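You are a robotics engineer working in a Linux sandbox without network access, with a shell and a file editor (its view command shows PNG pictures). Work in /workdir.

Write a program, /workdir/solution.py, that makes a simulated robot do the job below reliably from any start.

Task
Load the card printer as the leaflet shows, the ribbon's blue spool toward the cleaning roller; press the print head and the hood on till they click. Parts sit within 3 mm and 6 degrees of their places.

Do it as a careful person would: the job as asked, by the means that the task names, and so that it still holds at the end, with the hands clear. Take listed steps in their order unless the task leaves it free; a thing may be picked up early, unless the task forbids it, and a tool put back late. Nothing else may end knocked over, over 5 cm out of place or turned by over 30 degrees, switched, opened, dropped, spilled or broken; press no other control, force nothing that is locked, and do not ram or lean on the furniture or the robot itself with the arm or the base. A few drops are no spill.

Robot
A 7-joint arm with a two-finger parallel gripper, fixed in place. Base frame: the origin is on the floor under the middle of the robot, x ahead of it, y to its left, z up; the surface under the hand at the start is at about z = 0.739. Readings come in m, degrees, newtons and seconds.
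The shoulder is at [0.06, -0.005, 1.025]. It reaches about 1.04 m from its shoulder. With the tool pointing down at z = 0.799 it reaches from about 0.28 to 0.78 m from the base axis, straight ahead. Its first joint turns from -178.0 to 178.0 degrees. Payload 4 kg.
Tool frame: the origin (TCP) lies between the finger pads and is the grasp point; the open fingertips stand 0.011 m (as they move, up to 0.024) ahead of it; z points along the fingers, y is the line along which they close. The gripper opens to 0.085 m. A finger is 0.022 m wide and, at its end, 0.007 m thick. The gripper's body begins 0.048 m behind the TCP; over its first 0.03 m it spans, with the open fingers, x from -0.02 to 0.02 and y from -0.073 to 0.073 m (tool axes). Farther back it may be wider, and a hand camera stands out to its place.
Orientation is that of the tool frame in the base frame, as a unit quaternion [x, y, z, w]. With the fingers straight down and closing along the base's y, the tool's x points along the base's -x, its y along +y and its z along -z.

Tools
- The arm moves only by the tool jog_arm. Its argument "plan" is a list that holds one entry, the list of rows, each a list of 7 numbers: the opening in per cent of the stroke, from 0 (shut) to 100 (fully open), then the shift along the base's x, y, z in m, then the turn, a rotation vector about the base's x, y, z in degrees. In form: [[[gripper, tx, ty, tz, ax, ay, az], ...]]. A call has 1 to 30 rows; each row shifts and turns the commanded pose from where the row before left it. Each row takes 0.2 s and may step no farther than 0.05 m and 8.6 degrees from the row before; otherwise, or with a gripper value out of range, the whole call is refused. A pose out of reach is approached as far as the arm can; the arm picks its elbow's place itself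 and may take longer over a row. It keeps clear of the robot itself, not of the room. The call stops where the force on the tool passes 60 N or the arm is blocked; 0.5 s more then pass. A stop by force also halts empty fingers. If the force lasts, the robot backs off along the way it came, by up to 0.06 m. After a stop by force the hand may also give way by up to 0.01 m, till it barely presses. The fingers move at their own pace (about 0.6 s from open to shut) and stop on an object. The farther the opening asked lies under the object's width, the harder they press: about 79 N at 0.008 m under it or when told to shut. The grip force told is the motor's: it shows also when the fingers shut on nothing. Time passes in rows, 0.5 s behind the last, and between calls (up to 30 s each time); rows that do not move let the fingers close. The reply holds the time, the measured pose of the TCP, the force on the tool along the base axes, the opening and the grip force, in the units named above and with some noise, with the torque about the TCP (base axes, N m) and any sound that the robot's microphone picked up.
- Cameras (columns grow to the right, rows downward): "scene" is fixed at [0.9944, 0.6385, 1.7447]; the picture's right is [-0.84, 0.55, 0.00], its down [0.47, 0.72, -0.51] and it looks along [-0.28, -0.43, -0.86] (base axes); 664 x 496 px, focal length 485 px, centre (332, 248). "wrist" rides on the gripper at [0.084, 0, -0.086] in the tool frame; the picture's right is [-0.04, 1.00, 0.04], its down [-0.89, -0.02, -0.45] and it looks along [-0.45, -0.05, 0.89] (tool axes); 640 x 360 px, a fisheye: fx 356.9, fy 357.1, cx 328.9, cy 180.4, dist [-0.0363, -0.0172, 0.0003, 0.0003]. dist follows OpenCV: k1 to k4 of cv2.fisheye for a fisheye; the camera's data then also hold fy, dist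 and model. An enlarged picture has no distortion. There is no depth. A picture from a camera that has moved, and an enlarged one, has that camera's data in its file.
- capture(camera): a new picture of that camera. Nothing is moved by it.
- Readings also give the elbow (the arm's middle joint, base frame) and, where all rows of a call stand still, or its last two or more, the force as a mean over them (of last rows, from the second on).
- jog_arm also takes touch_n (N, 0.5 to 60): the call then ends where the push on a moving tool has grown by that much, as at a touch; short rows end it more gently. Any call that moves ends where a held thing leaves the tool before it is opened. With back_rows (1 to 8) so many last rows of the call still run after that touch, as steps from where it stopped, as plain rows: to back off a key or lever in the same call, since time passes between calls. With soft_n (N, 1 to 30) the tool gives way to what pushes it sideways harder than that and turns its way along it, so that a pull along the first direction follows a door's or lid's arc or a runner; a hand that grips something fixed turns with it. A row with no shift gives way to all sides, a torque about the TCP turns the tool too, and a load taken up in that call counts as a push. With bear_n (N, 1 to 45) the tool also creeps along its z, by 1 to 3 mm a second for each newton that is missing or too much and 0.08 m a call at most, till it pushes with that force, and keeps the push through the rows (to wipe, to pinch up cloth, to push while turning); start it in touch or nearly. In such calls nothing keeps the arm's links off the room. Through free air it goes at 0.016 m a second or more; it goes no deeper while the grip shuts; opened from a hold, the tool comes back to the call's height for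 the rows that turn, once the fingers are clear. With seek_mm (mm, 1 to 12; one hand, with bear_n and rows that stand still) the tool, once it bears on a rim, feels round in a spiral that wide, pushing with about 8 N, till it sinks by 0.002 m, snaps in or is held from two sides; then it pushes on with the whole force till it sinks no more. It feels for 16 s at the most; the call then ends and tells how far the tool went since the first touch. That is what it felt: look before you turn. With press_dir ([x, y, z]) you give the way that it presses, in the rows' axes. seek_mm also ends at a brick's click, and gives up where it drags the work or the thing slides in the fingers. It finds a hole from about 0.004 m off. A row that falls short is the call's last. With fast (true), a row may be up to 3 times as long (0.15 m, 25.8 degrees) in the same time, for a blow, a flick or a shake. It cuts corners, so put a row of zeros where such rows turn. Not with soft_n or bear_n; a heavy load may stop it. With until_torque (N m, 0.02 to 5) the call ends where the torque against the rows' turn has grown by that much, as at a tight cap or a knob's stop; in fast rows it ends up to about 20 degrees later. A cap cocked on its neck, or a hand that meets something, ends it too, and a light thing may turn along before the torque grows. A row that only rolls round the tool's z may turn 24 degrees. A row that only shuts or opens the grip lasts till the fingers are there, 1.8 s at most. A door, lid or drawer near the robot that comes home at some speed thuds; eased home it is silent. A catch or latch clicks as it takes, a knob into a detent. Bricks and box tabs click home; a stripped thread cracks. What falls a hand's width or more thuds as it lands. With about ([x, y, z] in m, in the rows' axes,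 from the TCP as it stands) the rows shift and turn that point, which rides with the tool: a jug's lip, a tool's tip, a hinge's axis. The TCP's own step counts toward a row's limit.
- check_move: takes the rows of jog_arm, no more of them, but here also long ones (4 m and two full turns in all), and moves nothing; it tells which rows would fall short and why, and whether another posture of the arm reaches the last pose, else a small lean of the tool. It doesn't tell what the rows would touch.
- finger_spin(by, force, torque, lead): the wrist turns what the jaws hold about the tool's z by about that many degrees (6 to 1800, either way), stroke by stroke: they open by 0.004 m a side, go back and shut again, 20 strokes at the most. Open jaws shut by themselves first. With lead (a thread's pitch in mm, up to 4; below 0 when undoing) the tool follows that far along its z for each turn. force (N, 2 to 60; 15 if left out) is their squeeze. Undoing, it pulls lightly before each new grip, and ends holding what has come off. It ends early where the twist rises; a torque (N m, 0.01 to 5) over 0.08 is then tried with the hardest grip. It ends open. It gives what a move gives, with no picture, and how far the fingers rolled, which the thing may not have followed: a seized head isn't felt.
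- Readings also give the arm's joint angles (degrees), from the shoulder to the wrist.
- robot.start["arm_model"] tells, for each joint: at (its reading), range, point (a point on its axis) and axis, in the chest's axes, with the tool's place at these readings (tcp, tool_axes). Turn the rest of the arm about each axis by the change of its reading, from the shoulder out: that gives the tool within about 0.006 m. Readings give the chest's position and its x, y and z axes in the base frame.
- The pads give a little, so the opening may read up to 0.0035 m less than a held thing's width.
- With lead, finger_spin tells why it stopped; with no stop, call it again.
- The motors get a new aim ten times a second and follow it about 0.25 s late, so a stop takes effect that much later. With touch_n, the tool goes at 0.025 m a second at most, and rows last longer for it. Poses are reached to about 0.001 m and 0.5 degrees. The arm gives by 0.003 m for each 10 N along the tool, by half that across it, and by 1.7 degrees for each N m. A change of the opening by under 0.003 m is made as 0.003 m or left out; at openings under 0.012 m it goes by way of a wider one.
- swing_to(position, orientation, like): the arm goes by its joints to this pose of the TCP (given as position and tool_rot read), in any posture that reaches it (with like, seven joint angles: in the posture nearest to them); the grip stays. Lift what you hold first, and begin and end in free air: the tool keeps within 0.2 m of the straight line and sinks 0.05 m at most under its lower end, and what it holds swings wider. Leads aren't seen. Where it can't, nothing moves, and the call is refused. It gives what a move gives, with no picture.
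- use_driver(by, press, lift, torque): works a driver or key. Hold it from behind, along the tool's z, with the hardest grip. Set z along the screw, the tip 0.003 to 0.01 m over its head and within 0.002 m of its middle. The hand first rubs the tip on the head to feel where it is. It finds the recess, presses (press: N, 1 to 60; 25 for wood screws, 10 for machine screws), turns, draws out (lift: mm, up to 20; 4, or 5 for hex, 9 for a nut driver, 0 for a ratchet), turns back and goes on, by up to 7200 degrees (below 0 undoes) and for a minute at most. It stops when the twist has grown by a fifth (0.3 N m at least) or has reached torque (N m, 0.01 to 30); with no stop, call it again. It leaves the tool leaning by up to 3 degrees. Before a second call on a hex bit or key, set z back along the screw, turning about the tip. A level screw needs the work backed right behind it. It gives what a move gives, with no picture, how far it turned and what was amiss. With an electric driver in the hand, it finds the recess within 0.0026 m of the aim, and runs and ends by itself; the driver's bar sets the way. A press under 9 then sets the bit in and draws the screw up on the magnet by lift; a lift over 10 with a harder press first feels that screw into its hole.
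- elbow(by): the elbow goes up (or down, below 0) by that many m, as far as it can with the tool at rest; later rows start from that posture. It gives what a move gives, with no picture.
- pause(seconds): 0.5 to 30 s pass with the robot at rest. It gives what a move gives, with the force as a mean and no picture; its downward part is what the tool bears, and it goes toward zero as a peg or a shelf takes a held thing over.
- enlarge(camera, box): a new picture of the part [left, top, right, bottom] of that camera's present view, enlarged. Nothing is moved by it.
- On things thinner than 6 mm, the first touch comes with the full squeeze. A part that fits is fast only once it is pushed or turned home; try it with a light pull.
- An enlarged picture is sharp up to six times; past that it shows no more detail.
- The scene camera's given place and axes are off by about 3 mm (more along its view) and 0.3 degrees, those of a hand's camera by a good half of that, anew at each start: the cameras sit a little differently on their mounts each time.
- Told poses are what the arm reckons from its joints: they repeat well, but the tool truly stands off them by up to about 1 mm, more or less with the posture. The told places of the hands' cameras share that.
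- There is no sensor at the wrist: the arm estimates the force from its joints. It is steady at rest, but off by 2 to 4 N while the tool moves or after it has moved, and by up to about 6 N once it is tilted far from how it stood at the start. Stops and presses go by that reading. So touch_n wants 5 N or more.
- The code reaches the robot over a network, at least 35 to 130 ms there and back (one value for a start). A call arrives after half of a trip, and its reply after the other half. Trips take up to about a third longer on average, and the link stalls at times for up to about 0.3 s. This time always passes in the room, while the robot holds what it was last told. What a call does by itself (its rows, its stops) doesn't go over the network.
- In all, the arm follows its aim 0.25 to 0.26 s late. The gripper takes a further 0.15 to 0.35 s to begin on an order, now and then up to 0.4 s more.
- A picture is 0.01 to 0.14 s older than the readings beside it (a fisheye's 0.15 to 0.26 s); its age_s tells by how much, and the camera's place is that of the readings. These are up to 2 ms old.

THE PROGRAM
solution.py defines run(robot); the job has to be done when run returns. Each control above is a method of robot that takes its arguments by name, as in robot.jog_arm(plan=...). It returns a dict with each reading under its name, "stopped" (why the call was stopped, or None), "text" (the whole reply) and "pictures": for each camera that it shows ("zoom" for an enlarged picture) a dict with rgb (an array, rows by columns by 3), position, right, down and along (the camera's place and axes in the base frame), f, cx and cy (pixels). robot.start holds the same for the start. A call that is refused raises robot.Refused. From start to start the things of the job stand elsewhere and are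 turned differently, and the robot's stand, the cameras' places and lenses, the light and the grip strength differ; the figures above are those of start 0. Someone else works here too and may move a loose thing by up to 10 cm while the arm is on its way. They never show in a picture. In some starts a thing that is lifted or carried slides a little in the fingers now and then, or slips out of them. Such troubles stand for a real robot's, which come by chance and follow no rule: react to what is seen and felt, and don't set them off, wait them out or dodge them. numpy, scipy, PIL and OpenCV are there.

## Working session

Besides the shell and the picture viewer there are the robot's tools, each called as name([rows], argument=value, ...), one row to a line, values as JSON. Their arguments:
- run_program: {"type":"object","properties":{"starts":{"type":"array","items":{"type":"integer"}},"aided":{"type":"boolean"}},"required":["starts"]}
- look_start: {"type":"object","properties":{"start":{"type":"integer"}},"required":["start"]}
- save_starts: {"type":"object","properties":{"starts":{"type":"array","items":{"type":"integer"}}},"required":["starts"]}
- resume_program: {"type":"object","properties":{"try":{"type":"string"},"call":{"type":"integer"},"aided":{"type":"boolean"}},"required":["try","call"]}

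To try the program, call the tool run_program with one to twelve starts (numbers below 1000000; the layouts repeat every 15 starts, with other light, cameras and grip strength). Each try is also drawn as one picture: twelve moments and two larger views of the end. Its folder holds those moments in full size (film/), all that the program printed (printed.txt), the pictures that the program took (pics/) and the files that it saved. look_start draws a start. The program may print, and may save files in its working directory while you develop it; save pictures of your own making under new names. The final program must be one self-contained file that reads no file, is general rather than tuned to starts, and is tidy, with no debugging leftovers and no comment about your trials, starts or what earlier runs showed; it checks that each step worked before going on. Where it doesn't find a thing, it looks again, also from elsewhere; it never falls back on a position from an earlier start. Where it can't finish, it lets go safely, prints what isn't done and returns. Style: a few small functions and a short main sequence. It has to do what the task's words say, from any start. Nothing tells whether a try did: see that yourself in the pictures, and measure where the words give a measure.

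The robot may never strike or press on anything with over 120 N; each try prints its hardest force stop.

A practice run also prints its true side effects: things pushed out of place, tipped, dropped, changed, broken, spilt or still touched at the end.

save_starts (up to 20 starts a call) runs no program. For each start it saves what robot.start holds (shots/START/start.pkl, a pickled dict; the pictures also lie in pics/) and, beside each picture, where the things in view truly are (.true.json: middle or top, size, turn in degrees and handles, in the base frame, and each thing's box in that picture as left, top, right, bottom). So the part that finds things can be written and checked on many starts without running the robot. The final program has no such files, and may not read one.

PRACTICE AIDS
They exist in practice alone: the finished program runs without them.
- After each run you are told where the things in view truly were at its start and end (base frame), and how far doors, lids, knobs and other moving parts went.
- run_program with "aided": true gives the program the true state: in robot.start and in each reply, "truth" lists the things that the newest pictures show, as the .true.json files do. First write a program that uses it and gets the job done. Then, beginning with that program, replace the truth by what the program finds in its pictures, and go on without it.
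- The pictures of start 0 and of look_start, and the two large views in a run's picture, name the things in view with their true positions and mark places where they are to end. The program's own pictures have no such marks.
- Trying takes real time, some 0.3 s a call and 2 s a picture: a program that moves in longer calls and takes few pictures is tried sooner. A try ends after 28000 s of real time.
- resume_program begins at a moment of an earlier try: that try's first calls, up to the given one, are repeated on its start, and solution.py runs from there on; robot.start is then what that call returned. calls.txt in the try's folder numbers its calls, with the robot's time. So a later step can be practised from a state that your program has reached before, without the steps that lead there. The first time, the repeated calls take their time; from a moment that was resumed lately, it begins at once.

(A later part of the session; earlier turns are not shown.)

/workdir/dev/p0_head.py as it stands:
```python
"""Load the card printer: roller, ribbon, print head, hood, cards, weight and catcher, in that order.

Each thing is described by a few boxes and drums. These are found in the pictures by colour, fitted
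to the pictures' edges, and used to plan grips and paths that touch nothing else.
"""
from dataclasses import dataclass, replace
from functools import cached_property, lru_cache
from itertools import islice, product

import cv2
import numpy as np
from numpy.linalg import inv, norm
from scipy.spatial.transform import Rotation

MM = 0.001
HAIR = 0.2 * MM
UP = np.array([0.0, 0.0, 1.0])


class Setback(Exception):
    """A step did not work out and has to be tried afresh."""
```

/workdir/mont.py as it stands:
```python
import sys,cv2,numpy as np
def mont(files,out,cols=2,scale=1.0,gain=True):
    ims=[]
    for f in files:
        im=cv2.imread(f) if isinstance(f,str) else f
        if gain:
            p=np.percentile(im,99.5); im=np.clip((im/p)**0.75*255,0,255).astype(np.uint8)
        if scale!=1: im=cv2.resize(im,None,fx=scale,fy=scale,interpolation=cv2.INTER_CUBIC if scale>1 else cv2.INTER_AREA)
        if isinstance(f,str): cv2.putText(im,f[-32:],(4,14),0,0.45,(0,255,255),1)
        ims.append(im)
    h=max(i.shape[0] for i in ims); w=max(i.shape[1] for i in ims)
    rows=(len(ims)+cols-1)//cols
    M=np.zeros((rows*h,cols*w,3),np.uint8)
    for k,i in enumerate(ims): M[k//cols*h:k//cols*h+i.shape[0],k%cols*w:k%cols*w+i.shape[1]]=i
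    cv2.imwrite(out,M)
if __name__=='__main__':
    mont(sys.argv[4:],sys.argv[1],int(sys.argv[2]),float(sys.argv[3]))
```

```bash
cd /workdir/dev; cat p5_bench.py p6_plan.py
```

```text
# ---------------------------------------------------------------- the bench: what stands where, and ways round it

SEEN = 0.42


@lru_cache(maxsize=None)
def hand_points(gap):
    """Points over the hand, and the clearance that each of them needs."""
    shape = hand_shape(gap)
    sharp = shape.edges[(shape.edges[:, 2] * shape.edges[:, 3]).sum(1) < 0.8, 0]
    points = np.r_[shape.corners, sharp[::2], shape.skin[:250]]
    return points, np.clip((fingertip(gap) * MM - points[:, 2] - 0.03) / 8, 1.2 * MM, 8 * MM)


class Bench:
    def __init__(self, robot):
        self.robot, self.arm = robot, Arm(robot)
        self.shapes = {name: Shape(pieces) for name, pieces in PIECES.items()}
        self.mounts = {"wrist": np.eye(4), "scene": np.eye(4)}
        self.table_colours, self.things, self.overview, self.done = {}, {}, [], []
        self.load = self.taken_from = None
        self.table, self.scale = 0.739, 0.98
        self.table_axes, self.table_spans = np.eye(3)[:2], np.array([(0.1, 1.2), (-1.1, 1.1)])
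        self.camera = inv(self.arm.tool) @ camera_pose(robot.start["pictures"]["wrist"])

    def besides(self, *names):
        return [thing for name, thing in self.things.items() if name not in names]

    def inside(self, points):
        """How far points lie within the table's sides, and within its ends."""
        along = points @ self.table_axes.T
        return np.minimum(along - self.table_spans[:, 0], self.table_spans[:, 1] - along)

    def spots(self, spacing):
        spots = grid(np.array([0.65, 0, self.table]), 0.55, 1.1, spacing)
        return spots[self.inside(spots).min(1) > 0]

    def seats(self, name):
        x, z = np.multiply(PARTS[name].seat, MM * self.scale)
        return [self.things["printer"].pose @ shift(x, 0, z) @ turn(z=way_round) for way_round in PARTS[name].turns]

    def seated(self, part):
        return any(part.near(seat, 3 * MM, 6) for seat in self.seats(part.name))

    def sunk(self, part):
        """How deep a part is in its pocket."""
        above_seat = part.foot - self.seats(part.name)[0][:3, 3]
        return max(0, PARTS[part.name].depth * MM - above_seat[2]) * (norm(above_seat[:2]) < 0.02)

    def on_table(self, thing):
        return thing.foot[2] < self.table + 8 * MM

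    def note(self, thing):
        """Notes a thing's place; what is in the printer goes along with it."""
        if thing.name == "printer":
            move = thing.pose @ inv(self.things["printer"].pose)
            self.things.update({name: self.things[name].at(move @ self.things[name].pose) for name in self.done})
        self.things[thing.name] = thing

    def look(self, camera="wrist", whole=False, at=None, radius=0.25):
        """Takes a picture: the camera's whole view, its middle, or what lies round a point."""
        start = self.robot.start["pictures"][camera]
        size = np.array(start["rgb"].shape[1::-1])
        if whole:
            middle, half = size / 2, size / 2
        elif at is None:
            middle, half = np.array([start["cx"], start["cy"]]), start["f"] * np.array([0.72, 0.4])
        else:
            middle = View(camera, start, self.mounts[camera], None, None).project(at)
            half = radius * start["f"] / norm(at - start["position"]) * size / size[1]
        half = np.minimum(half, size / 2)
        middle = np.clip(middle, half, size - half)
        reply = self.robot.enlarge(camera=camera, box=[int(edge) for edge in (*(middle - half), *(middle + half))])
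        view = View(camera, reply["pictures"]["zoom"], self.mounts[camera], self.arm.limbs(), self.table_colours.get(camera))
        if view.table_colour is None:
            pixels = view.project(grid(np.array([0.65, 0.05, self.table]), 0.25, 0.45, 0.01))
            colours = view.image[view.cells(pixels[view.frames(pixels)])]
            greenness = colours[:, 1] / (colours.sum(1) + 30)
            view.table_colour = self.table_colours[camera] = np.median(colours[greenness > np.percentile(greenness, 40)], 0)
        return view

    def slack(self, joints, tool, opening, obstacles, load=None):
        """The least room to spare round the arm, the hand and a load, whose pose is in the tool frame."""
        shoulder, elbow, wrist = self.arm.skeleton(joints)[0]
        points, needs = hand_points(round(min(opening, STROKE)))
        links = np.r_[spread(shoulder, elbow, 0.015), spread(elbow, wrist, 0.015), spread(wrist, wrist + 0.11 * tool[:3, 2], 0.015)]
        points, needs = np.r_[apply(tool, points), links], np.r_[needs, np.full(len(links), LINK_RADIUS)]
        if load:
            carried = apply(tool, load.outward(np.r_[load.shape.skin[:150], load.shape.edges[::8, 0]]))
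            points, needs = np.r_[points, carried], np.r_[needs, np.zeros(len(carried))]
        distances = np.min([points[:, 2] - self.table, self.inside(points)[:, 1] - 0.03,
                            *(thing.distance(points) for thing in obstacles)], 0)
        return (distances - needs).min()

    def slack_at(self, tool, opening, obstacles):
        if np.isinf(self.arm.strain(tool[None])[0]):
            return -np.inf
        return self.slack(self.arm.postures(tool[None])[0], tool, opening, obstacles)

    def route(self, start, end):
        """Postures from start to end, with the shoulder raised no more than it takes to clear everything."""
        def slack(joints):
            return self.slack(joints, self.arm.skeleton(joints)[1], max(self.arm.gap, self.arm.opening), self.besides(), self.load)

        def clear(a, b, wanted):
            return all(slack(joints) > wanted for joints in spread(a, b, 3))

        at_start, at_end = slack(start) - 2 * MM, slack(end) - 2 * MM
        lifts = sorted(product((0, 3, 6, 10, 15, 22, 30, 42), repeat=2), key=sum)
        for wanted, (first, last) in product((0.025, 0.01, 0.0), lifts):
            a, b = start - first * np.eye(7)[1], end - last * np.eye(7)[1]
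            if clear(a, b, wanted) and clear(start, a, min(wanted, at_start)) and clear(b, end, min(wanted, at_end)):
                pieces = int(abs(b[0] - a[0]) // 50) + 1
                return [a] * (first > 0) + list(np.linspace(a, b, pieces + 1)[1:]) + [end] * (last > 0)
        raise Setback("there is no clear way for the arm")

    def travel(self, tool):
        for joints in self.route(self.arm.joints, self.arm.postures(tool[None])[0]):
            if not self.arm.swing(joints):
                raise Setback(f"the arm was stopped on its way: {self.arm.reading['stopped']}")
        self.arm.settle()

    def look_down_on(self, point, distance, heading=0, slant=(0, 0), lowest=0.0):
        """Looks at a point with the hand's camera, as nearly as possible with that heading and slant (degrees)."""
        outward = np.degrees(np.arctan2(point[1], point[0]))
        options = np.array(list(product(range(-180, 180, 15), range(-45, 46, 15), range(-45, 46, 15), (0, 0.06, 0.12))))
        tools = np.array([shift(*point) @ turn(z=outward) @ turn(x + slant[0], y + slant[1]) @ shift(z=distance + extra)
                          @ turn(z=heading + yaw - 90) @ turn(x=180) @ inv(self.camera) for yaw, x, y, extra in options])
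        costs = self.arm.strain(tools) + norm(options * (0.3, 1, 1, 150), axis=1)
        for i in np.argsort(costs)[:np.isfinite(costs).sum()]:
            if tools[i, 2, 3] > lowest and self.slack_at(tools[i], STROKE, self.besides()) > 0.02:
                self.travel(tools[i])
                return self.look()
        raise Setback("there is no place to look from")

    def find_table(self):
        """Finds the table's edges from high above it; a wall may stand at either of its ends."""
        self.arm.rise(max(0.0, 1.13 - self.arm.tool[2, 3]), speed=0.15)
        self.travel(shift(0.6, self.arm.tool[1, 3] / 2, 1.17) @ turn(y=-17) @ turn(x=180))
        views = [self.look(whole=True), self.look("scene", whole=True)]
        spots = self.spots(0.005)
        spots = spots[np.any([view.shows(spots, []) for view in views], 0)]
        votes, found = bare(spots, views) - 0.3, []
        for yaw in np.arange(-15, 15.1, 0.5):
            axes = turn(z=yaw)[:3, :2].T
            along = axes @ spots.T
            tallies = np.cumsum(votes[along.argsort()], 1)
            found.append((np.ptp(tallies, axis=1).sum(), axes,
                          np.take_along_axis(np.sort(along), np.c_[tallies.argmin(1), tallies.argmax(1)], 1)))
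        _, self.table_axes, self.table_spans = max(found, key=lambda entry: entry[0])

    def scan(self, heading):
        """Pictures of the whole table from high above it."""
        ys = np.linspace(*np.clip(self.table_spans[1] + (0.3, -0.3), -0.55, 0.55), 3)
        self.overview = [self.look_down_on(np.array([0.58, y, self.table]), 0.52, heading, lowest=1.1)
                         for y in sorted(ys, reverse=bool(self.arm.tool[1, 3] > ys.mean()))]
        self.overview.append(self.look("scene", whole=True))
        return self.overview

    def confirm(self, thing, views):
        """Looks for a thing close to where it is expected, and notes its place; False if it isn't seen."""
        score, thing = track(thing, SLIDING if self.on_table(thing) else FREE, views, self.besides(thing.name))
        if score > SEEN:
            self.note(thing)
        return score > SEEN

    def search(self, thing, views, spots, attitudes):
        """Looks for a thing that rests on one of the spots, and notes its place; False if it isn't seen."""
        others = self.besides(thing.name)
        candidates = [guess for attitude in attitudes for guess in guesses(thing, attitude, spots, views, others, 6)]
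        return bool(candidates) and self.confirm(best_fit(candidates, SLIDING, views, others)[1], views)

    def search_table(self, name):
        return self.search(Thing(name, self.shapes[name], UPRIGHT, self.scale), self.overview, self.spots(0.006), ATTITUDES[name])

    def follow(self, thing, views):
        """Looks for a thing where it was, and then round about; False if it isn't seen."""
        spots = grid(np.array([*thing.middle[:2], self.table]), 0.14, 0.14, max(0.005, thing.radius / 20))
        return self.confirm(thing, views) or self.search(thing, views, spots, ATTITUDES.get(thing.name, [UPRIGHT]))

    def search_fallen(self, thing, views):
        """Looks round about for a thing in any attitude, also on top of others; False if it isn't seen."""
        spots = grid(np.array([*thing.middle[:2], self.table]), 0.14, 0.14, 0.008)
        spots = np.concatenate([spots + height * UP for height in np.arange(0, 0.125, 0.0145)])
        others = self.besides(thing.name)
        candidates = [guess for attitude in TUMBLED for guess in guesses(thing, attitude, spots, views, [], 6)
                      if all(other.distance(guess.outward(guess.shape.skin[:100])).min() > -0.01 for other in others)]
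        score, found = best_fit(candidates, 2 * FREE, views, others)
        if score > SEEN / 2:
            score, found = track(found, FREE, views, others)
        if score > SEEN:
            self.note(found)
        return score > SEEN

    def check_on(self, things, views):
        """Follows up those of the things that the first picture should show, but doesn't."""
        for thing in things:
            shown = views[0].shows(thing.outward(thing.shape.skin[:100]), self.besides(thing.name))
            if shown.mean() > 0.5 and likeness(thing, views[:1], self.besides(thing.name)) < SEEN:
                self.follow(thing, views)

    def search_unsized(self, name, views, scales):
        others = self.besides(name)
        candidates = [guess for scale in scales for guess in
                      guesses(Thing(name, self.shapes[name], np.eye(4), scale), np.eye(4), self.spots(0.012), views, others, 3)]
        score, found = best_fit(candidates, UNSIZED, views, others, (20, 15, 12, 9, 7, 5, 3, 2, 1))
        if score < SEEN:
            raise Setback(f"the {name} is not to be seen")
        self.things[name] = found
        return found

    def calibrate(self, views, leeway, cameras):
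        """Measures the printer, and with it the parts' size, the table's height and the cameras' true places."""
        printer, = fit({self.things["printer"]: leeway}, views, self.besides("printer"), (10, 7, 5, 3, 2, 1.5, 1, 1, 1),
                       {camera: MOUNT_ERROR[camera] for camera in cameras})
        self.things["printer"], self.scale, self.table = printer, printer.scale, printer.pose[2, 3]
        self.mounts.update({view.camera: view.mount for view in views})
        for view in self.overview:
            view.mount = self.mounts[view.camera]

    def survey(self, heading):
        """Finds the table and everything on it."""
        self.find_table()
        printer = self.search_unsized("printer", self.scan(heading), [0.98])
        from_afar = self.look("scene", at=printer.middle, radius=0.22)
        spots = grid(printer.pose[:3, 3], 0.04, 0.04, 0.004)
        seen = best_fit([printer, *guesses(printer, printer.pose, spots, [from_afar], [], 3)], SLIDING, [from_afar], [])[1]
        from_afar.mount = inv(from_afar.told) @ printer.pose @ inv(seen.pose) @ from_afar.pose
        self.calibrate([from_afar], FIXED, ["scene"])
        self.search_unsized("leaflet", self.overview, [1.03, 1.12])
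        deck = printer.outward(np.array([-0.03, 0, 0.088]))
        views = [self.look_down_on(deck, 0.27, side, slant) for side, slant in
                 ((-140, (0, 0)), (-70, (20, -15)), (0, (0, 15)), (0, (0, -25)), (70, (-20, -15)), (140, (0, 0)))]
        self.calibrate([*views, from_afar], UNSIZED, ["wrist", "scene"])
        for name in sorted(ATTITUDES, key=lambda name: -self.shapes[name].size.prod()):
            self.search_table(name)


# ---------------------------------------------------------------- choosing grips

STAND_OFF = shift(z=-0.06)
HOVER = 0.035
EASY, DETOUR = 120, 70  # the cost of a plan that needs no second thought, and that of setting a part down on the way
WIDE, NARROW = 22, 8    # how much wider than a handle the jaws open to take it and to leave it, in mm


@dataclass(frozen=True, eq=False)
class Grip:
    tool: np.ndarray    # the tool's pose in the part's frame
    width: float
    squeeze: float
    skew: float         # by how much the closing jaws may turn the part
    cost: float


def handle_grips(handle, closing, shape, scale):
    """Grips cost less the more of the pads bears on the handle, and the nearer to its middle."""
    middle = shift(*np.multiply(handle.middle, scale * MM))
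    rim = shape.corners[shape.corners[:, 2] > shape.size[2] - MM, :2] / MM - handle.middle
    rim = np.clip(rim, np.negative(handle.halves), handle.halves) * scale
    half, along = abs(rim @ turn(z=closing)[:2, :2]).max(0)
    skew = (closing + 45) % 90 - 45 if np.ptp(handle.halves) else 0
    for floor, tilt, share in product(handle.floors, range(-115, 116, 5), np.linspace(-1, 1, 11)):
        height = floor * scale + 11 * abs(np.sin(np.radians(tilt)))
        tip = middle @ turn(z=closing - 90) @ shift(share * along * MM, 0, height * MM) @ turn(y=tilt) @ turn(x=180)
        bearing = [shape.distance(apply(tip, PAD + (0, side * (half - 1) * MM, 0)) / scale) < 0 for side in (-1, 1)]
        bite = np.sum(bearing, 1).min()
        if bite >= 8:
            lever = norm(apply(inv(middle) @ tip, PAD[np.any(bearing, 0)].mean(0))[:2]) / MM
            cost = handle.cost + 1000 / bite + lever + abs(skew)
            for flip in (0, 180):
                yield Grip(tip @ turn(z=flip) @ shift(z=-fingertip(2 * half) * MM), 2 * half, handle.squeeze, skew, cost)


@lru_cache(maxsize=None)
def grips(name, shape, scale):
    return [grip for handle in PARTS[name].handles for closing in handle.closings
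            for grip in handle_grips(handle, closing, shape, scale)]


class Place:
    """A part in one pose, with the cost of going on from there and of using each grip there."""

    def __init__(self, bench, part, gape, onward=0.0, exact=False):
        self.bench, self.part, self.gape, self.checked = bench, part, gape, {}
        self.grips = grips(part.name, part.shape, part.scale)
        tools = part.pose @ np.array([grip.tool for grip in self.grips])
        self.stations = np.array([tools, tools @ STAND_OFF, shift(z=bench.sunk(part) + HOVER) @ tools])
        tilts = np.degrees(np.arccos(-tools[:, 2, 2].clip(-1, 1)))
        usable = (tilts < 82) & [not (exact and grip.skew) for grip in self.grips]
        strains = np.mean([bench.arm.strain(station) for station in self.stations], 0)
        self.efforts, self.onward = np.where(usable, strains + (tilts / 8) ** 2, np.inf), onward

    def allows(self, i):
        """Whether the hand has room for that grip: at the part, drawn back from it, and with the part lifted."""
        if i not in self.checked:
            (at, drawn_back, lifted), others = self.stations[:, i], self.bench.besides(self.part.name)
            self.checked[i] = all(self.bench.slack_at(tool, self.grips[i].width + gape, obstacles) > 0 for tool, gape, obstacles in (
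                (at, 4, [*others, self.part]), (at, self.gape, [*others, self.part]), (drawn_back, self.gape, others), (lifted, 0, others)))
        return self.checked[i]


def best_move(start, ends):
    """The cheapest way to take a part from one place to one of the others: its cost, grip and end."""
    costs = np.array([end.onward + end.efforts for end in ends]) + start.efforts + [grip.cost for grip in start.grips]
    for end, i in np.c_[np.unravel_index(costs.argsort(None)[:np.isfinite(costs).sum()], costs.shape)]:
        if ends[end].allows(i) and start.allows(i):
            return costs[end, i], start.grips[i], ends[end].part.pose
    return np.inf, None, None


def free_spots(bench, part):
    """Spots on the bare table where a part could be set down, the handiest first."""
    spots = bench.spots(0.02)
    disc = (part.radius + 0.015) * np.array([turn(z=angle)[:3, 0] * share for angle in range(0, 360, 20) for share in (0.5, 1)])
    room = np.min([bench.inside(spots).min(1), *(other.distance(spots + 0.02 * UP, 0.2) for other in bench.besides(part.name))], 0)
    vacant = (bare(spots[:, None] + disc, bench.overview) > 0.3) | (norm(spots[:, None] + disc - part.middle, axis=-1) < part.radius)
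    costs = abs(norm((spots - bench.arm.shoulder)[:, :2], axis=1) - 0.55) + norm(spots - part.middle, axis=1) / 4 - room
    costs[(room < part.radius + 0.015) | (vacant.mean(1) < 0.9)] = np.inf
    while np.isfinite(costs.min()):
        spot = spots[costs.argmin()]
        costs[norm(spots - spot, axis=1) < 0.08] = np.inf
        yield spot


def plan(bench, part):
    """A grip and a goal for a part: its seat or, where no good grip gets it there, a place to take it up anew."""
    start = Place(bench, part, WIDE)
    ends = [Place(bench, part.resting(seat @ turn(x=lean), seat[:3, 3]), NARROW, 20 * abs(lean), exact=True)
            for seat in bench.seats(part.name) for lean in PARTS[part.name].leans]
    cost, grip, goal = best_move(start, ends)
    for count, spot in enumerate(islice(free_spots(bench, part), 8)):
        if cost < EASY + count * DETOUR:
            break
        for attitude in [UPRIGHT] + [part.pose] * bool(part.pose[2, 2] < 0.9):
            stops = [Place(bench, part.resting(turn(z=yaw) @ attitude, spot), WIDE) for yaw in range(0, 360, 30)]
            for stop in stops:
                stop.onward = DETOUR + best_move(stop, ends)[0]
            ends += stops
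        cost, grip, goal = best_move(start, ends)
    if not grip:
        raise Setback("it can't be reached")
    return grip, goal
```

```bash
cd /workdir/dev; cat p7_job.py p8_run.py p9_debug.py; cat build.sh; cat tr.py; cat vw.py; cat ed.py
```

```text
# ---------------------------------------------------------------- the steps

HEADINGS = (0, 0, 0, 60, -60, 120, -120, 0, 60, -60)    # one for each attempt: the side from which the camera looks
HARDEST_PRESS = 52


def locate(bench, name, heading):
    """Finds a part where it was last seen or else anywhere on the table, and checks on its neighbours."""
    if part := bench.things.get(name):
        views = [bench.look_down_on(part.middle, 0.3, heading), bench.look("scene", at=part.middle)]
        if bench.follow(part, views) or bench.search_fallen(part, views + [
                bench.look_down_on(part.middle, 0.36, heading, (slant, 0)) for slant in (-25, 25)]):
            bench.check_on(bench.besides(name, *bench.done), views)
            return bench.things[name]
        del bench.things[name]
    bench.scan(heading)
    if not bench.search_table(name):
        raise Setback("it is not to be seen")
    return bench.things[name]


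def pick(bench, part, grip):
    """Takes a part up, looking twice on the way whether it still lies there."""
    arm = bench.arm
    arm.set_jaws(grip.width + WIDE)
    bench.travel(part.pose @ grip.tool @ STAND_OFF)
    for tolerance in (10, 5):
        if not (bench.confirm(part, [bench.look()]) and bench.things[part.name].near(part.pose, tolerance * MM, tolerance)):
            raise Setback("it no longer lies where it was seen")
        part = bench.things[part.name]
        if not arm.glide(part.pose @ grip.tool, touch_n=8):
            raise Setback("the fingers met something on the way to it")
    arm.set_jaws(grip.width - grip.squeeze)
    if not (arm.holding and (grip.skew or abs(arm.gap - grip.width) < 4)):
        raise Setback("the jaws did not close on its handle")
    if grip.skew:
        turned = [part.at(part.pose @ turn(z=share * grip.skew)) for share in np.linspace(0, 1, 5)]
        part = best_fit(turned, SLIDING, [bench.look()], bench.besides(part.name))[1]
    bench.load, bench.taken_from = part.at(inv(arm.tool) @ part.pose), part.pose
    del bench.things[part.name]
    arm.rise(bench.sunk(part) + HOVER, speed=0.02, touch_n=10)
    if "force" in (arm.reading["stopped"] or "") or not arm.holding:
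        raise Setback("it did not come up with the hand")


def sight_load(bench):
    """Measures how the load sits in the fingers; what the printer shows of the arm's own error is counted in."""
    arm, printer = bench.arm, bench.things["printer"]
    if not arm.holding:
        raise Setback("it slipped out of the fingers")
    part = bench.load.at(arm.tool @ bench.load.pose)
    views = [bench.look(), bench.look("scene", at=part.middle, radius=0.13)]
    score, part = track(part, FREE, views, bench.besides())
    if score < SEEN:
        raise Setback("it does not sit in the fingers as it should")
    if printer.distance(part.middle[None], 0.15)[0] < 0.12:
        part, printer = fit({part: FREE, printer: SLIDING}, views, bench.besides("printer"), (3, 2, 1.5, 1, 1, 1), ARM_ERROR)
        bench.note(printer)
    bench.load = part.at(inv(arm.tool) @ part.pose)


def let_go(bench, gape):
    """Takes the pressure off, opens the jaws by that much and draws the hand back."""
    arm = bench.arm
    arm.ease()
    if bench.load:
        bench.note(bench.load.at(arm.tool @ bench.load.pose))
        bench.load = None
    arm.set_jaws(arm.gap + gape)
    arm.glide(arm.tool @ STAND_OFF)


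def set_down(bench, goal):
    """Stands the load on the table, turned as it hangs once it is over its goal."""
    arm, part = bench.arm, bench.load.at(goal)
    bench.travel(shift(z=bench.sunk(part) + HOVER) @ goal @ inv(bench.load.pose))
    sight_load(bench)
    yaw = difference(goal, arm.tool @ bench.load.pose)[1][2]
    target = part.resting(turn(z=yaw) @ goal, part.foot).pose @ inv(bench.load.pose)
    arm.glide(shift(z=bench.sunk(part) + HOVER / 2) @ target)
    arm.glide(shift(z=-4 * MM) @ target, speed=0.015, touch_n=8)
    let_go(bench, WIDE)


def press(arm, free_force, lowest):
    """Pushes straight down, ever harder, till something clicks."""
    for _ in range(30):
        force = arm.force - free_force
        if arm.clicked or force[2] > HARDEST_PRESS or arm.tool[2, 3] < lowest:
            return
        step = np.r_[force[:2] / 6, -np.clip((HARDEST_PRESS - force[2]) / 6, 0.8, 3)] * MM
        if not arm.glide(shift(*step) @ arm.tool):
            return


def insert(bench, goal):
    """Carries the load over its seat, lines it up by sight, lowers it, presses it home if need be, and lets go."""
    arm, name, printer = bench.arm, bench.load.name, bench.things["printer"]
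    depth, in_printer = bench.sunk(bench.load.at(goal)), inv(printer.pose) @ goal

    def target(height):
        return shift(z=height) @ bench.things["printer"].pose @ in_printer @ inv(bench.load.pose)

    bench.check_on([printer], [bench.look("scene", at=printer.middle)])
    bench.travel(target(depth + HOVER))
    sight_load(bench)
    arm.glide(target(depth + HOVER - 5 * MM))
    for _ in range(3):
        if not arm.glide(target(depth + 5 * MM), touch_n=12):
            raise Setback("it met something above its seat")
        sight_load(bench)
        arm.line_up(target(depth + 4 * MM))
        free_force, arm.clicked = arm.force, False
        arm.glide(target(-4 * MM), speed=0.015, touch_n=14)
        if arm.tool[2, 3] < target(11 * MM if PARTS[name].clicks else 2.5 * MM)[2, 3]:
            break
    else:
        raise Setback("it does not go down into its seat")
    if PARTS[name].clicks:
        press(arm, free_force, target(-6 * MM)[2, 3])
    let_go(bench, NARROW)


def installed(bench, name):
    """Whether a part that has just been let go is home: by its click, or else by sight."""
    if PARTS[name].clicks:
        return bench.arm.clicked
    part = bench.things[name]
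    views = [bench.look(), bench.look("scene", at=part.middle, radius=0.13)]
    return bench.confirm(part, views) and bench.seated(bench.things[name])


def recover(bench):
    """Leaves the hand empty and clear after a setback; a load goes back to where it came from."""
    arm = bench.arm
    arm.settle()
    if bench.load and arm.holding:
        try:
            return set_down(bench, bench.taken_from)
        except Setback:
            if arm.holding:
                arm.rise(bench.table - arm.tool[2, 3], touch_n=8)
    let_go(bench, NARROW)


def install(bench, name):
    for heading in HEADINGS:
        try:
            part = locate(bench, name, heading)
            if bench.seated(part) and not PARTS[name].clicks:
                return True
            grip, goal = plan(bench, part)
            pick(bench, part, grip)
            if bench.on_table(part.at(goal)):
                set_down(bench, goal)
            else:
                insert(bench, goal)
                if installed(bench, name):
                    return True
                print(f"{name}: not home")
        except (Setback, bench.robot.Refused) as setback:
            print(f"{name}: {setback}")
            recover(bench)
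    return False


def survey(bench):
    for heading in (0, 60, -60):
        try:
            bench.survey(heading)
            return True
        except (Setback, bench.robot.Refused) as setback:
            print(f"survey: {setback}")
    return False


def run(robot):
    bench = Bench(robot)
    if survey(bench):
        for name in PARTS:
            if not install(bench, name):
                break
            bench.done.append(name)
    bench.arm.swing(bench.arm.joints - 10 * np.eye(7)[1])
    missing = [name for name in PARTS if name not in bench.done]
    print("Not done: " + ", ".join(missing) if missing else "The printer is loaded.")
import time, pickle, json, traceback
np.set_printoptions(precision=2, suppress=True, linewidth=170)
class Spy:
    def __init__(s, robot): s._r, s.start, s.Refused, s.calls = robot, robot.start, robot.Refused, []
    def __getattr__(s, name):
        def call(**k):
            import sys
            f, st = sys._getframe(1), []
            while f and len(st) < 5: st.append(f.f_code.co_name); f = f.f_back
            try: r = getattr(s._r, name)(**k)
            except s.Refused as e: s.calls.append((name, k, dict(text='REFUSED ' + str(e)), st)); raise
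            s.calls.append((name, k, {a: b for a, b in r.items() if a != 'pictures'}, st)); return r
        return call
_D = dict(views=[], fits=[], notes=[])
_look, _track, _init, _plan, _sight = Bench.look, track, Bench.__init__, plan, sight_load
def _i(b, robot): _D['b'] = b; _init(b, robot)
def _l(b, *a, **k):
    v = _look(b, *a, **k); v.index = len(_D['views']); _D['views'].append((v.camera, v.limbs[0].pose, b.arm.gap, len(b.robot.calls), b.arm.skeleton(b.arm.joints)[0])); return v
def track(thing, leeway, views, others):
    r = _track(thing, leeway, views, others)
    _D['fits'].append((len(_D['b'].robot.calls), thing.name, thing.pose, r[1].pose, r[0], [v.index for v in views], {t.name: (t.pose, t.scale) for t in others})); return r
def plan(b, part):
    g, goal = _plan(b, part); tl = lambda T: np.degrees(np.arccos(min(1, -(T @ g.tool)[2, 2])))
    _D['notes'].append((len(b.robot.calls), f"PLAN {part.name} w{g.width:.0f} c{g.cost:.0f} tilt {tl(part.pose):.0f}>{tl(goal):.0f} goal {goal[:3, 3].round(3)}")); return g, goal
def sight_load(b):
    old, P = b.load.pose, b.things['printer'].pose; r = _sight(b); d = difference(old, b.load.pose); e = difference(P, b.things['printer'].pose)
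    _D['notes'].append((len(b.robot.calls), f"SIGHT in hand {d[0] * 1e3} {d[1]} printer {e[0][:2] * 1e3} {e[1][2]:.2f}")); return r
Bench.look, Bench.__init__ = _l, _i
_run = run
HEADINGS = HEADINGS[:5]
def run(robot):
    spy = Spy(robot)
    try: _run(spy)
    except Exception: traceback.print_exc()
    b = _D.pop('b')
    pickle.dump(dict(_D, calls=spy.calls, things={n: (t.pose, t.scale) for n, t in b.things.items()}, mounts=b.mounts, spans=b.table_spans, axes=b.table_axes), open('log.pkl', 'wb'))
#!/bin/sh
cd /workdir/dev; cat p[0-8]_*.py > lib.py
if [ "$1" = final ]; then cp lib.py ../solution.py; else cat lib.py ${1:-p9_debug.py} > ../solution.py; fi
python3 -c "import ast;ast.parse(open('../solution.py').read())"; wc -l ../solution.py
"""trace of a run: tr.py run [from [to]]"""
from u import *
import glob,re
exec(open('p0_head.py').read()); exec(open('p1_geometry.py').read())
np.set_printoptions(precision=1)
r=glob.glob(f'/workdir/runs/{sys.argv[1]}*')[0]; d=pickle.load(open(r+'/log.pkl','rb'))
a=int(sys.argv[2]) if len(sys.argv)>2 else 0; z=int(sys.argv[3]) if len(sys.argv)>3 else 9999
brief=len(sys.argv)<=2
f=lambda v:'['+' '.join(f'{x:.1f}' for x in v)+']'
for i,(n,k,rep,st) in enumerate(d['calls'],1):
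    if not a<=i<=z: continue
    snd=re.findall(r'.*(?:heard|REFUSED).*',rep['text'])
    if n!='enlarge' and (not brief or rep.get('stopped') or snd):
        who='<'.join(x for x in st[:3] if x not in('jog',))
        mv=f(np.sum(k['plan'][0],0)[1:4]*1e3)+f" g{k['plan'][0][0][0]*.85:.0f}" if n=='jog_arm' else ''
        print(i,who,mv,*((f(np.array(rep['position'])*1e3),'F'+f(rep['wrist_force']),f"gap{rep['finger_gap']*1e3:.1f}/{rep['gripper_force']:.0f}") if 'position' in rep else ()),(rep.get('stopped') or '')[:60],*snd)
    for c,nm,p0,p1,sc,vs,_ in d['fits']:
        if c==i and (not brief or sc<.5): e=difference(p0,p1); print('   fit',nm,vs,f'{sc:.2f}',f(e[0]*1e3),f(e[1]))
    for c,t in d['notes']:
        if c==i and (not brief or 'SIGHT' not in t): print('  ',c,re.sub(' +',' ',t))
"""vw.py run call [call...]: overlays of the fits made after those calls"""
from off import *
s,d,V=runviews(sys.argv[1]); ims=[]
import os
Z=int(os.environ.get('Z',400))
for v in V: v.mount=d['mounts'][v.camera]
for c,nm,p0,p1,sc,vs,oth in d['fits']:
    if str(c) in sys.argv[2:] and os.environ.get('N','') in nm:
        t=Thing(nm,SH[nm],p1,d['things']['printer'][1]); O=[Thing(n,SH[n],*x) for n,x in oth.items()]
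        for i in vs:
            v=V[i]; crop=int(np.clip(1.6*t.radius*v.focal/norm(t.middle-v.eye),40,v.size.min()//2))
            im=draw(v,[t]+[o for o in O if o.name=='printer'],O,crop=crop,zoom=Z/2/crop); cv2.putText(im,f'{c} {nm} {sc:.2f}/{likeness(t,[v],O):.2f}',(3,14),0,.45,(0,255,255),1); ims.append(im)
mont(ims,'/tmp/a.png',min(len(ims),1280//Z),1,False)
def sub(f,*pairs):
    s=open('/workdir/dev/'+f).read()
    for a,b in zip(pairs[::2],pairs[1::2]):
        if isinstance(a,tuple):
            i=s.index(a[0]); j=s.index(a[1],i+1) if a[1] else len(s); s=s[:i]+b+s[j:]
        else:
            assert s.count(a)==1,(s.count(a),a); s=s.replace(a,b)
    open('/workdir/dev/'+f,'w').write(s)
```

```bash
cd /workdir/dev; ls ../runs | tail -8; for r in $(ls ../runs | tail -3); do echo == $r; ls ../runs/$r; cat ../runs/$r/printed.txt; done; cat off.py; cat u.py
```

```text
013_start10
013_start12
013_start3
014_start10
015_start10
016_start10
016_start12
016_start3
== 016_start10
calls.txt
film
film.png
log.pkl
pics
printed.txt
solution.py
hood: it no longer lies where it was seen
The printer is loaded.
== 016_start12
calls.txt
film
film.png
log.pkl
pics
printed.txt
solution.py
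The printer is loaded.
== 016_start3
calls.txt
film
film.png
log.pkl
pics
printed.txt
solution.py
cleaning roller: it no longer lies where it was seen
ribbon cassette: the arm was stopped on its way: the held thing left the tool; the commanded pose is now the measured one
hood: it did not come up with the hand
card stack: the arm was stopped on its way: the held thing left the tool; the commanded pose is now the measured one
card stack: there is no clear way for the arm
card stack: there is no clear way for the arm
card stack: there is no clear way for the arm
card stack: there is no clear way for the arm
Not done: card stack, card weight, card catcher
"""offline: views of a run"""
from u import *
import glob,time
exec(open('/workdir/dev/lib.py').read())
import col
truepose=col.truepose; HT=col.HT; NAME=col.NAME
def load(f):
    p=json.load(open(f+'.json')); p={k:np.array(v) if isinstance(v,list) else v for k,v in p.items()}; p['rgb']=cv2.imread(f+'.png')[...,::-1].copy(); return p
class Fake:
    class Refused(Exception): pass
    def __init__(s,st): s.start=st
SH={n:Shape(p) for n,p in PIECES.items()}
def truething(s,n):
    T=truepose(s,n,False)
    if T is None: return None
    L=LAY[s%15]; k=L['card printer leaflet']['size'][0]/.392 if n=='leaflet' else L['card printer']['size'][0]/.413
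    return Thing(n,SH[n],T,k)
def runviews(r):
    r=glob.glob(f'/workdir/runs/{r}*')[0] if not r.startswith('/') else r
    d=pickle.load(open(r+'/log.pkl','rb')); s=int(r.split('start')[1].strip('/').split('_')[0])
    fs=sorted(glob.glob(r+'/pics/*zoom.png')); V=[]; tc={}
    for f,(c,hp,gap,*rest) in zip(fs,d['views']):
        v=View(c,load(f[:-4]),np.eye(4),[Thing('hand',hand_shape(round(gap)),hp)]+([link(*rest[1][:2]),link(*rest[1][1:]),link(rest[1][2],rest[1][2]+.11*hp[:3,2])] if len(rest)>1 and np.ndim(rest[1])==2 else []),tc.get(c))
        if c not in tc:
            px=v.project(grid(np.array([0.65,0.05,.739]),0.25,0.45,0.01)); co=v.image[v.cells(px[v.frames(px)])]; g=co[:,1]/(co.sum(1)+30)
            v.table_colour=tc[c]=np.median(co[g>np.percentile(g,40)],0)
        v.file=f; V.append(v)
    return s,d,V
def draw(v,things,others=(),col=(0,0,255),crop=None,zoom=1):
    im=cv2.imread(v.file); im=np.clip((im/np.percentile(im,99.5))**.7*255,0,255).astype(np.uint8)
    o=np.zeros(2)
    if crop:
        c=v.project(things[0].middle); o=np.clip(c-crop,0,v.size-2*crop).astype(int); im=im[o[1]:o[1]+2*crop,o[0]:o[0]+2*crop]
    im=cv2.resize(im,None,fx=zoom,fy=zoom,interpolation=cv2.INTER_CUBIC)
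    for t in things:
        e=v.outline(t,[x for x in [*things,*others] if x is not t])
        for q in (v.project(t.outward(e[:,0]))-o+.5)*zoom-.5: cv2.circle(im,tuple(np.round(q).astype(int).tolist()),0 if zoom<2 else 1,col,-1)
    return im
import numpy as np,cv2,pickle,json,sys
sys.path.insert(0,'/workdir')
from scipy.spatial.transform import Rotation as Rot
from mont import mont
np.set_printoptions(precision=4,suppress=True,linewidth=170)
def pose(R,p):
    T=np.eye(4);T[:3,:3]=R;T[:3,3]=p;return T
def rz(d): return Rot.from_euler('z',d,degrees=True).as_matrix()
def cam(p): return pose(np.c_[p['right'],p['down'],p['along']],p['position'])
def proj(p,X):
    c=(X-p['position'])@np.c_[p['right'],p['down'],p['along']]
    return c[...,:2]/c[...,2:]*p['f']+[p['cx'],p['cy']]
def ortho(p,T,xr,yr,res=.25,grid=10):
    xs=np.arange(xr[0],xr[1],res);ys=np.arange(yr[1],yr[0],-res)
    X=np.stack([*np.meshgrid(xs,ys),np.zeros((len(ys),len(xs)))],-1)/1000@T[:3,:3].T+T[:3,3]
    uv=(proj(p,X)-.5).astype(np.float32)
    im=cv2.remap(p['rgb'][...,::-1],uv[...,0],uv[...,1],cv2.INTER_CUBIC)
    im=np.clip((im/np.percentile(im,99.5))**.6*255,0,255).astype(np.uint8)
    for x in range(int(np.ceil(xr[0]/grid))*grid,xr[1],grid):
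        for y in range(int(np.ceil(yr[0]/grid))*grid,yr[1],grid):
            cv2.circle(im,(int((x-xr[0])/res),int((yr[1]-y)/res)),1,(0,0,255),-1)
        cv2.putText(im,str(x),(int((x-xr[0])/res)-12,12),0,.35,(0,0,255),1)
    for y in range(int(np.ceil(yr[0]/grid))*grid,yr[1],grid): cv2.putText(im,str(y),(2,int((yr[1]-y)/res)+4),0,.35,(0,0,255),1)
    return im
LAY={int(k):v for k,v in json.load(open('/workdir/dev/layouts.json')).items()}
```

```bash
cd /workdir/dev; python3 tr.py 016_start3 | tail -50
```

```text
   38 PLAN cleaning roller w32 c19 tilt 10>10 goal [ 0.65 -0.1 0.81]
   fit cleaning roller [16] 0.41 [-0.3 0.0 -0.0] [-0.0 0.0 0.2]
   54 PLAN cleaning roller w32 c18 tilt 5>5 goal [ 0.65 -0.1 0.81]
   fit cleaning roller [20] 0.44 [-0.4 -0.1 -0.0] [-0.0 -0.0 0.0]
   89 PLAN ribbon cassette w33 c17 tilt 15>15 goal [ 0.63 -0.02 0.79]
101 swing<travel<insert  [757.4 262.3 899.0] F[0.5 -2.5 0.9] gap20.7/0 the held thing left the tool; the commanded pose is now the 
   fit ribbon cassette [33, 34] 0.06 [-0.1 1.7 -10.1] [2.4 -2.2 -1.3]
   109 PLAN ribbon cassette w33 c17 tilt 15>15 goal [ 0.63 -0.02 0.79]
   141 PLAN print head w30 c29 tilt 38>50 goal [0.63 0. 0.8 ]
165 glide<insert [0.2 -0.1 -40.7] g18 [624.2 20.7 869.9] F[-2.4 0.5 -1.1] gap30.4/52 stopped in row 13: the force on the tool changed by as much 
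173 glide<press [-0.6 -0.1 -3.0] g18 [624.6 21.0 861.0] F[-1.7 -1.9 18.5] gap30.4/52  heard: snap
   180 PLAN hood w16 c8 tilt 0>0 goal [ 0.64 -0.03 0.83]
189 glide<rise [0.0 0.0 35.0] g4 [384.1 268.5 839.8] F[0.2 -1.1 0.0] gap3.1/0 stopped in row 11: the held thing left the tool; the command
   197 PLAN hood w16 c8 tilt 1>0 goal [ 0.64 -0.03 0.83]
   fit hood [59] 0.49 [-2.5 0.6 -0.0] [-0.0 0.0 0.6]
   fit hood [60] 0.44 [0.6 0.5 -0.0] [-0.0 0.0 -0.0]
225 glide<press [-0.5 -0.0 -3.0] g4 [634.6 -32.3 896.2] F[-4.8 -1.4 17.5] gap16.0/52  heard: snap
   232 PLAN card stack w54 c12 tilt 15>15 goal [ 0.66 -0.18 0.79]
243 swing<travel<insert  [506.0 43.5 915.6] F[-1.8 1.2 -0.1] gap48.0/0 the held thing left the tool; the commanded pose is now the 
   fit card stack [71, 72] 0.08 [-0.5 1.3 0.6] [6.9 -0.2 1.1]
   251 PLAN card stack w54 c11 tilt 10>10 goal [ 0.66 -0.18 0.79]
   277 PLAN card stack w54 c11 tilt 10>10 goal [ 0.66 -0.18 0.79]
   fit card stack [81] 0.43 [0.1 -0.5 -0.0] [-0.0 -0.0 0.6]
   fit card catcher [85, 86] 0.50 [-1.2 -0.0 0.0] [0.0 0.0 2.1]
   304 PLAN card stack w54 c11 tilt 10>10 goal [ 0.66 -0.18 0.79]
323 glide<set_down [0.7 -0.8 -21.7] g49 [509.6 70.3 783.6] F[-1.6 1.0 -2.8] gap54.2/30 stopped in row 10: the force on the tool changed by as much 
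   331 PLAN card stack w54 c11 tilt 10>10 goal [ 0.66 -0.18 0.79]
349 glide<set_down [-0.5 0.5 -21.8] g49 [510.4 71.7 783.2] F[-1.9 0.3 -1.5] gap54.2/30 stopped in row 9: the force on the tool changed by as much a
```

View /workdir/runs/016_start12/film.png

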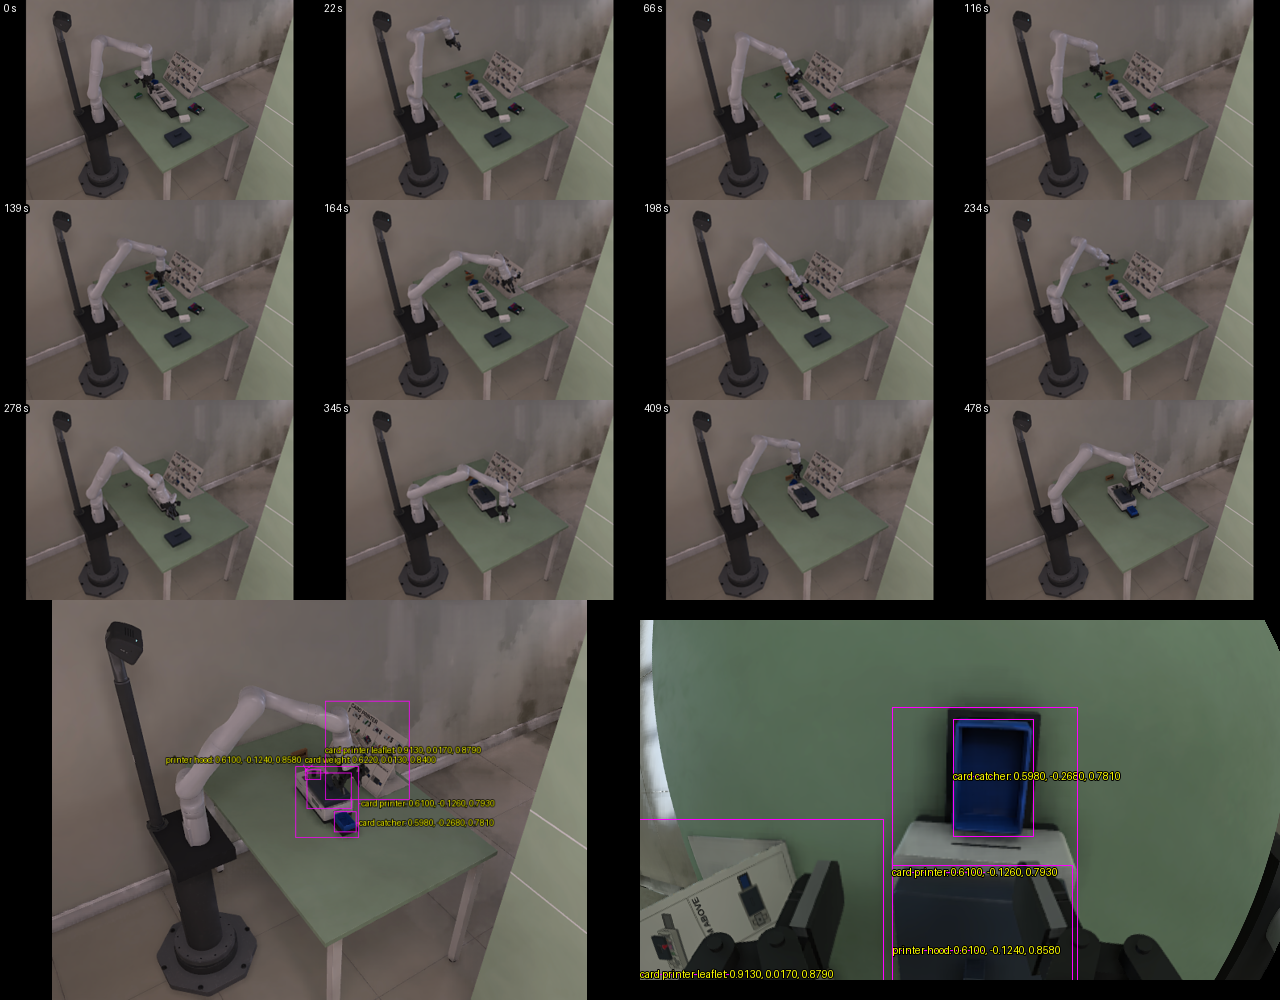

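```bash
cd /workdir/dev; python3 tr.py 016_start3 251 277; cat feas.py
```

```text
   fit card stack [71, 72] 0.08 [-0.5 1.3 0.6] [6.9 -0.2 1.1]
   fit card stack [71, 72] 0.91 [-0.1 0.0 0.0] [-0.0 0.0 0.5]
   251 PLAN card stack w54 c11 tilt 10>10 goal [ 0.66 -0.18 0.79]
252 settle<set_jaws [0.0 0.0 0.0] g76 [478.1 36.9 1083.9] F[-1.2 0.1 -1.5] gap76.0/0 
253 swing<travel<pick  [519.5 81.1 889.5] F[-1.7 1.3 1.1] gap76.0/0 
254 swing<travel<pick  [503.3 76.9 842.0] F[-0.9 0.7 0.8] gap76.0/0 
255 settle<travel [0.0 0.0 0.0] g76 [503.3 76.9 842.1] F[-0.9 0.7 0.8] gap76.0/0 
   fit card stack [73] 0.85 [-0.1 1.0 -0.0] [-0.0 -0.0 -0.3]
257 glide<pick [2.2 -10.2 -59.0] g76 [505.2 66.9 783.4] F[-1.5 0.2 1.0] gap76.0/0 
   fit card stack [74] 0.66 [-0.3 0.3 -0.0] [0.0 0.0 -0.0]
259 glide<pick [-0.0 0.0 -0.3] g76 [505.2 66.9 782.4] F[-1.3 0.2 0.5] gap76.0/0 
260 settle<set_jaws [0.0 0.0 0.0] g49 [505.2 67.5 783.0] F[-2.6 0.5 0.6] gap54.2/30 
261 glide<rise [0.0 0.0 35.0] g49 [505.1 66.8 818.0] F[-2.1 -0.2 -2.7] gap54.2/30 
263 settle<recover [0.0 0.0 0.0] g49 [505.1 66.8 817.9] F[-2.0 -0.2 -2.8] gap54.2/31 
264 swing<travel<set_down  [504.5 68.6 818.0] F[-2.2 -0.3 -2.1] gap54.2/31 
265 settle<travel [0.0 0.0 0.0] g49 [504.6 68.5 818.1] F[-2.2 -0.4 -2.1] gap54.2/31 
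   fit card stack [76, 77] 0.62 [0.6 -0.4 1.5] [-0.6 0.2 0.2]
   267 SIGHT in hand [ 1.04 -0.25 0.06] [ 0.65 0.39 -0.28] printer [0.29 0.14] -0.02
268 glide<set_down [0.6 -0.2 -17.7] g49 [504.9 68.4 800.1] F[-1.7 0.8 -0.8] gap54.2/31 
269 glide<set_down [0.3 -0.1 -21.2] g49 [506.8 69.1 783.1] F[-1.1 -2.3 3.9] gap54.2/31 
270 ease<let_go [1.2 0.8 4.0] g49 [506.1 69.7 783.9] F[-1.8 1.4 0.4] gap54.2/31 
271 settle<set_jaws [0.0 0.0 0.0] g76 [506.6 69.4 783.9] F[-1.8 -0.6 2.4] gap76.0/0 
272 glide<let_go [-0.7 10.0 59.2] g76 [505.5 79.1 842.4] F[-2.5 -0.4 0.1] gap76.0/0 
273 swing<travel<look_down_on  [521.3 83.5 890.7] F[-1.1 -1.4 0.3] gap76.0/0 
274 swing<travel<look_down_on  [522.2 66.3 957.7] F[-1.5 -1.1 1.4] gap76.0/0 
275 settle<travel [0.0 0.0 0.0] g76 [522.2 66.3 957.6] F[-1.6 -1.1 1.5] gap76.0/0 
   fit card stack [78, 79] 0.92 [2.0 -0.2 -0.0] [-0.0 0.0 -0.5]
   277 PLAN card stack w54 c11 tilt 10>10 goal [ 0.66 -0.18 0.79]
from off import *
def fakebench(l):
    st=pickle.load(open(f'../shots/{l}/start.pkl','rb')); b=Bench(Fake(st)); b.shapes=SH
    for n in SH:
        t=truething(l,n)
        if t: b.things[n]=t
    p=b.things['printer']; b.scale=p.scale; b.table=p.pose[2,3]
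    for n,t in b.things.items():
        if n in PARTS: b.things[n]=t.resting(t.pose,(*t.middle[:2],b.table))
    b.table_spans=np.array([(.22,1.02),(-1.1,1.1)])
    return b
import off; off.bare=lambda p,v: np.ones(p.shape[:-1])
if __name__=='__main__':
  for l in map(int,sys.argv[1:]):
    b=fakebench(l); out=[]; t0=time.time()
    for n in PARTS:
        o=n[-6:]
        for k in range(2):
            p=b.things[n]
            try: g,goal=plan(b,p)
            except Setback as e: o+=' FAIL'; break
            tl=lambda T: f"{np.degrees(np.arccos(min(1,-(T@g.tool)[2,2]))):.0f}/{b.arm.postures((T@g.tool)[None])[0,3]:.0f}"
            o+=f" w{g.width:.0f} c{g.cost:.0f}{"SKEW"*bool(g.skew)} {tl(p.pose)}>{tl(goal)}"; b.things[n]=p.at(goal)
            if norm(goal[:3,3]-b.seats(n)[0][:3,3])<.01: break
        b.things[n]=p.at(b.seats(n)[0]); out.append(o)
    print(l,f'{time.time()-t0:.0f}s',' | '.join(out),flush=True)
```

```bash
cd /workdir/dev; python3 tr.py 016_start10; echo; python3 tr.py 016_start12
```

```text
   38 PLAN cleaning roller w12 c9 tilt 0>0 goal [0.67 0.2 0.8 ]
   68 PLAN ribbon cassette w36 c115 tilt 65>65 goal [0.6 0.48 0.73]
   94 PLAN ribbon cassette w13 c11 tilt 10>10 goal [0.71 0.28 0.78]
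   125 PLAN print head w30 c17 tilt 2>2 goal [ 0.47 -0.25 0.74]
137 swing<travel<set_down   REFUSED it found no way there; nothing moved
145 glide<set_down [0.1 -0.1 -21.0] g18 [488.5 -205.1 761.8] F[0.6 0.0 -0.9] gap31.0/58 stopped in row 10: the force on the tool changed by as much 
   152 PLAN print head w30 c25 tilt 48>40 goal [ 0.56 -0.22 0.73]
   fit print head [52, 53] 0.46 [-0.0 -1.6 -0.3] [-0.2 -0.2 0.3]
168 glide<set_down [0.6 0.1 -21.9] g18 [561.3 -204.9 797.0] F[-0.2 1.4 -0.1] gap31.0/58 stopped in row 10: the force on the tool changed by as much 
   175 PLAN print head w30 c19 tilt 10>10 goal [0.71 0.3 0.79]
189 swing<travel<insert   REFUSED it found no way there; nothing moved
201 glide<insert [0.0 -0.3 -41.2] g18 [711.6 291.4 868.9] F[0.4 -1.4 3.1] gap31.0/57 stopped in row 13: the force on the tool changed by as much 
209 glide<insert [0.0 0.3 -41.3] g18 [712.0 291.9 863.1] F[1.5 0.7 -6.9] gap31.0/58 stopped in row 13: the force on the tool changed by as much 
220 glide<press [-0.8 -0.3 -3.0] g18 [711.3 291.7 853.0] F[2.0 -0.1 17.7] gap31.0/58  heard: snap
   227 PLAN hood w16 c9 tilt 5>5 goal [0.7 0.26 0.82]
   fit hood [67] 0.03 [7.3 8.1 0.0] [-0.0 -0.0 0.0]
   fit hood [68, 69] 0.05 [11.8 0.7 0.0] [-0.0 -0.0 -1.0]
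   239 PLAN hood w16 c9 tilt 5>5 goal [0.7 0.26 0.82]
272 glide<press [-0.6 -0.2 -2.2] g4 [696.5 261.9 885.2] F[-3.7 -3.4 37.7] gap16.6/58  heard: snap
   279 PLAN card stack w55 c8 tilt 0>0 goal [0.63 0.13 0.78]
   311 PLAN card weight w23 c28 tilt 35>35 goal [0.63 0.13 0.82]
   346 PLAN card catcher w61 c51 tilt 25>26 goal [0.77 0.41 0.75]
   fit card catcher [101] 0.47 [0.2 -0.5 -0.0] [-0.0 0.0 0.1]
   fit card catcher [102] 0.47 [-0.1 -0.5 -0.0] [0.0 -0.0 0.3]

   38 PLAN cleaning roller w11 c10 tilt 0>0 goal [ 0.61 -0.06 0.81]
   69 PLAN ribbon cassette w12 c13 tilt 25>25 goal [ 0.61 -0.14 0.79]
   99 PLAN print head w28 c37 tilt 43>45 goal [ 0.61 -0.16 0.8 ]
   fit print head [38] 0.46 [1.6 -0.3 0.0] [0.0 0.0 -1.2]
111 swing<travel<insert   REFUSED it found no way there; nothing moved
112 swing<<genexpr><swing   REFUSED it found no way there; nothing moved
126 glide<insert [-0.3 -0.1 -41.5] g16 [605.5 -175.4 863.0] F[0.0 -0.5 -0.2] gap28.1/22 stopped in row 14: the force on the tool changed by as much 
131 glide<press [-0.3 -0.0 -3.0] g16 [606.1 -174.7 855.9] F[-0.3 -2.3 12.0] gap28.1/22  heard: snap
   138 PLAN hood w15 c9 tilt 0>0 goal [ 0.61 -0.12 0.83]
   fit hood [51, 52] 0.50 [0.1 -0.1 -0.0] [0.0 0.0 -0.1]
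167 glide<press [-0.6 0.2 -2.3] g3 [609.5 -124.7 887.4] F[-3.2 -0.9 39.8] gap14.8/22  heard: snap
   174 PLAN card stack w50 c10 tilt 5>5 goal [0.62 0.01 0.79]
   205 PLAN card weight w21 c25 tilt 0>0 goal [0.62 0.01 0.83]
   235 PLAN card catcher w55 c9 tilt 0>0 goal [ 0.6 -0.27 0.76]
   fit card catcher [78] 0.48 [-0.0 0.3 0.0] [-0.0 0.0 -0.0]
   fit card catcher [80, 81] 0.44 [-0.1 0.0 -1.8] [0.2 0.8 -0.0]
   fit card catcher [82, 83] 0.45 [-0.4 0.6 -1.0] [0.1 1.0 0.1]
   fit card catcher [84, 85] 0.49 [-0.1 -1.2 -0.3] [-0.7 0.3 -0.1]
```

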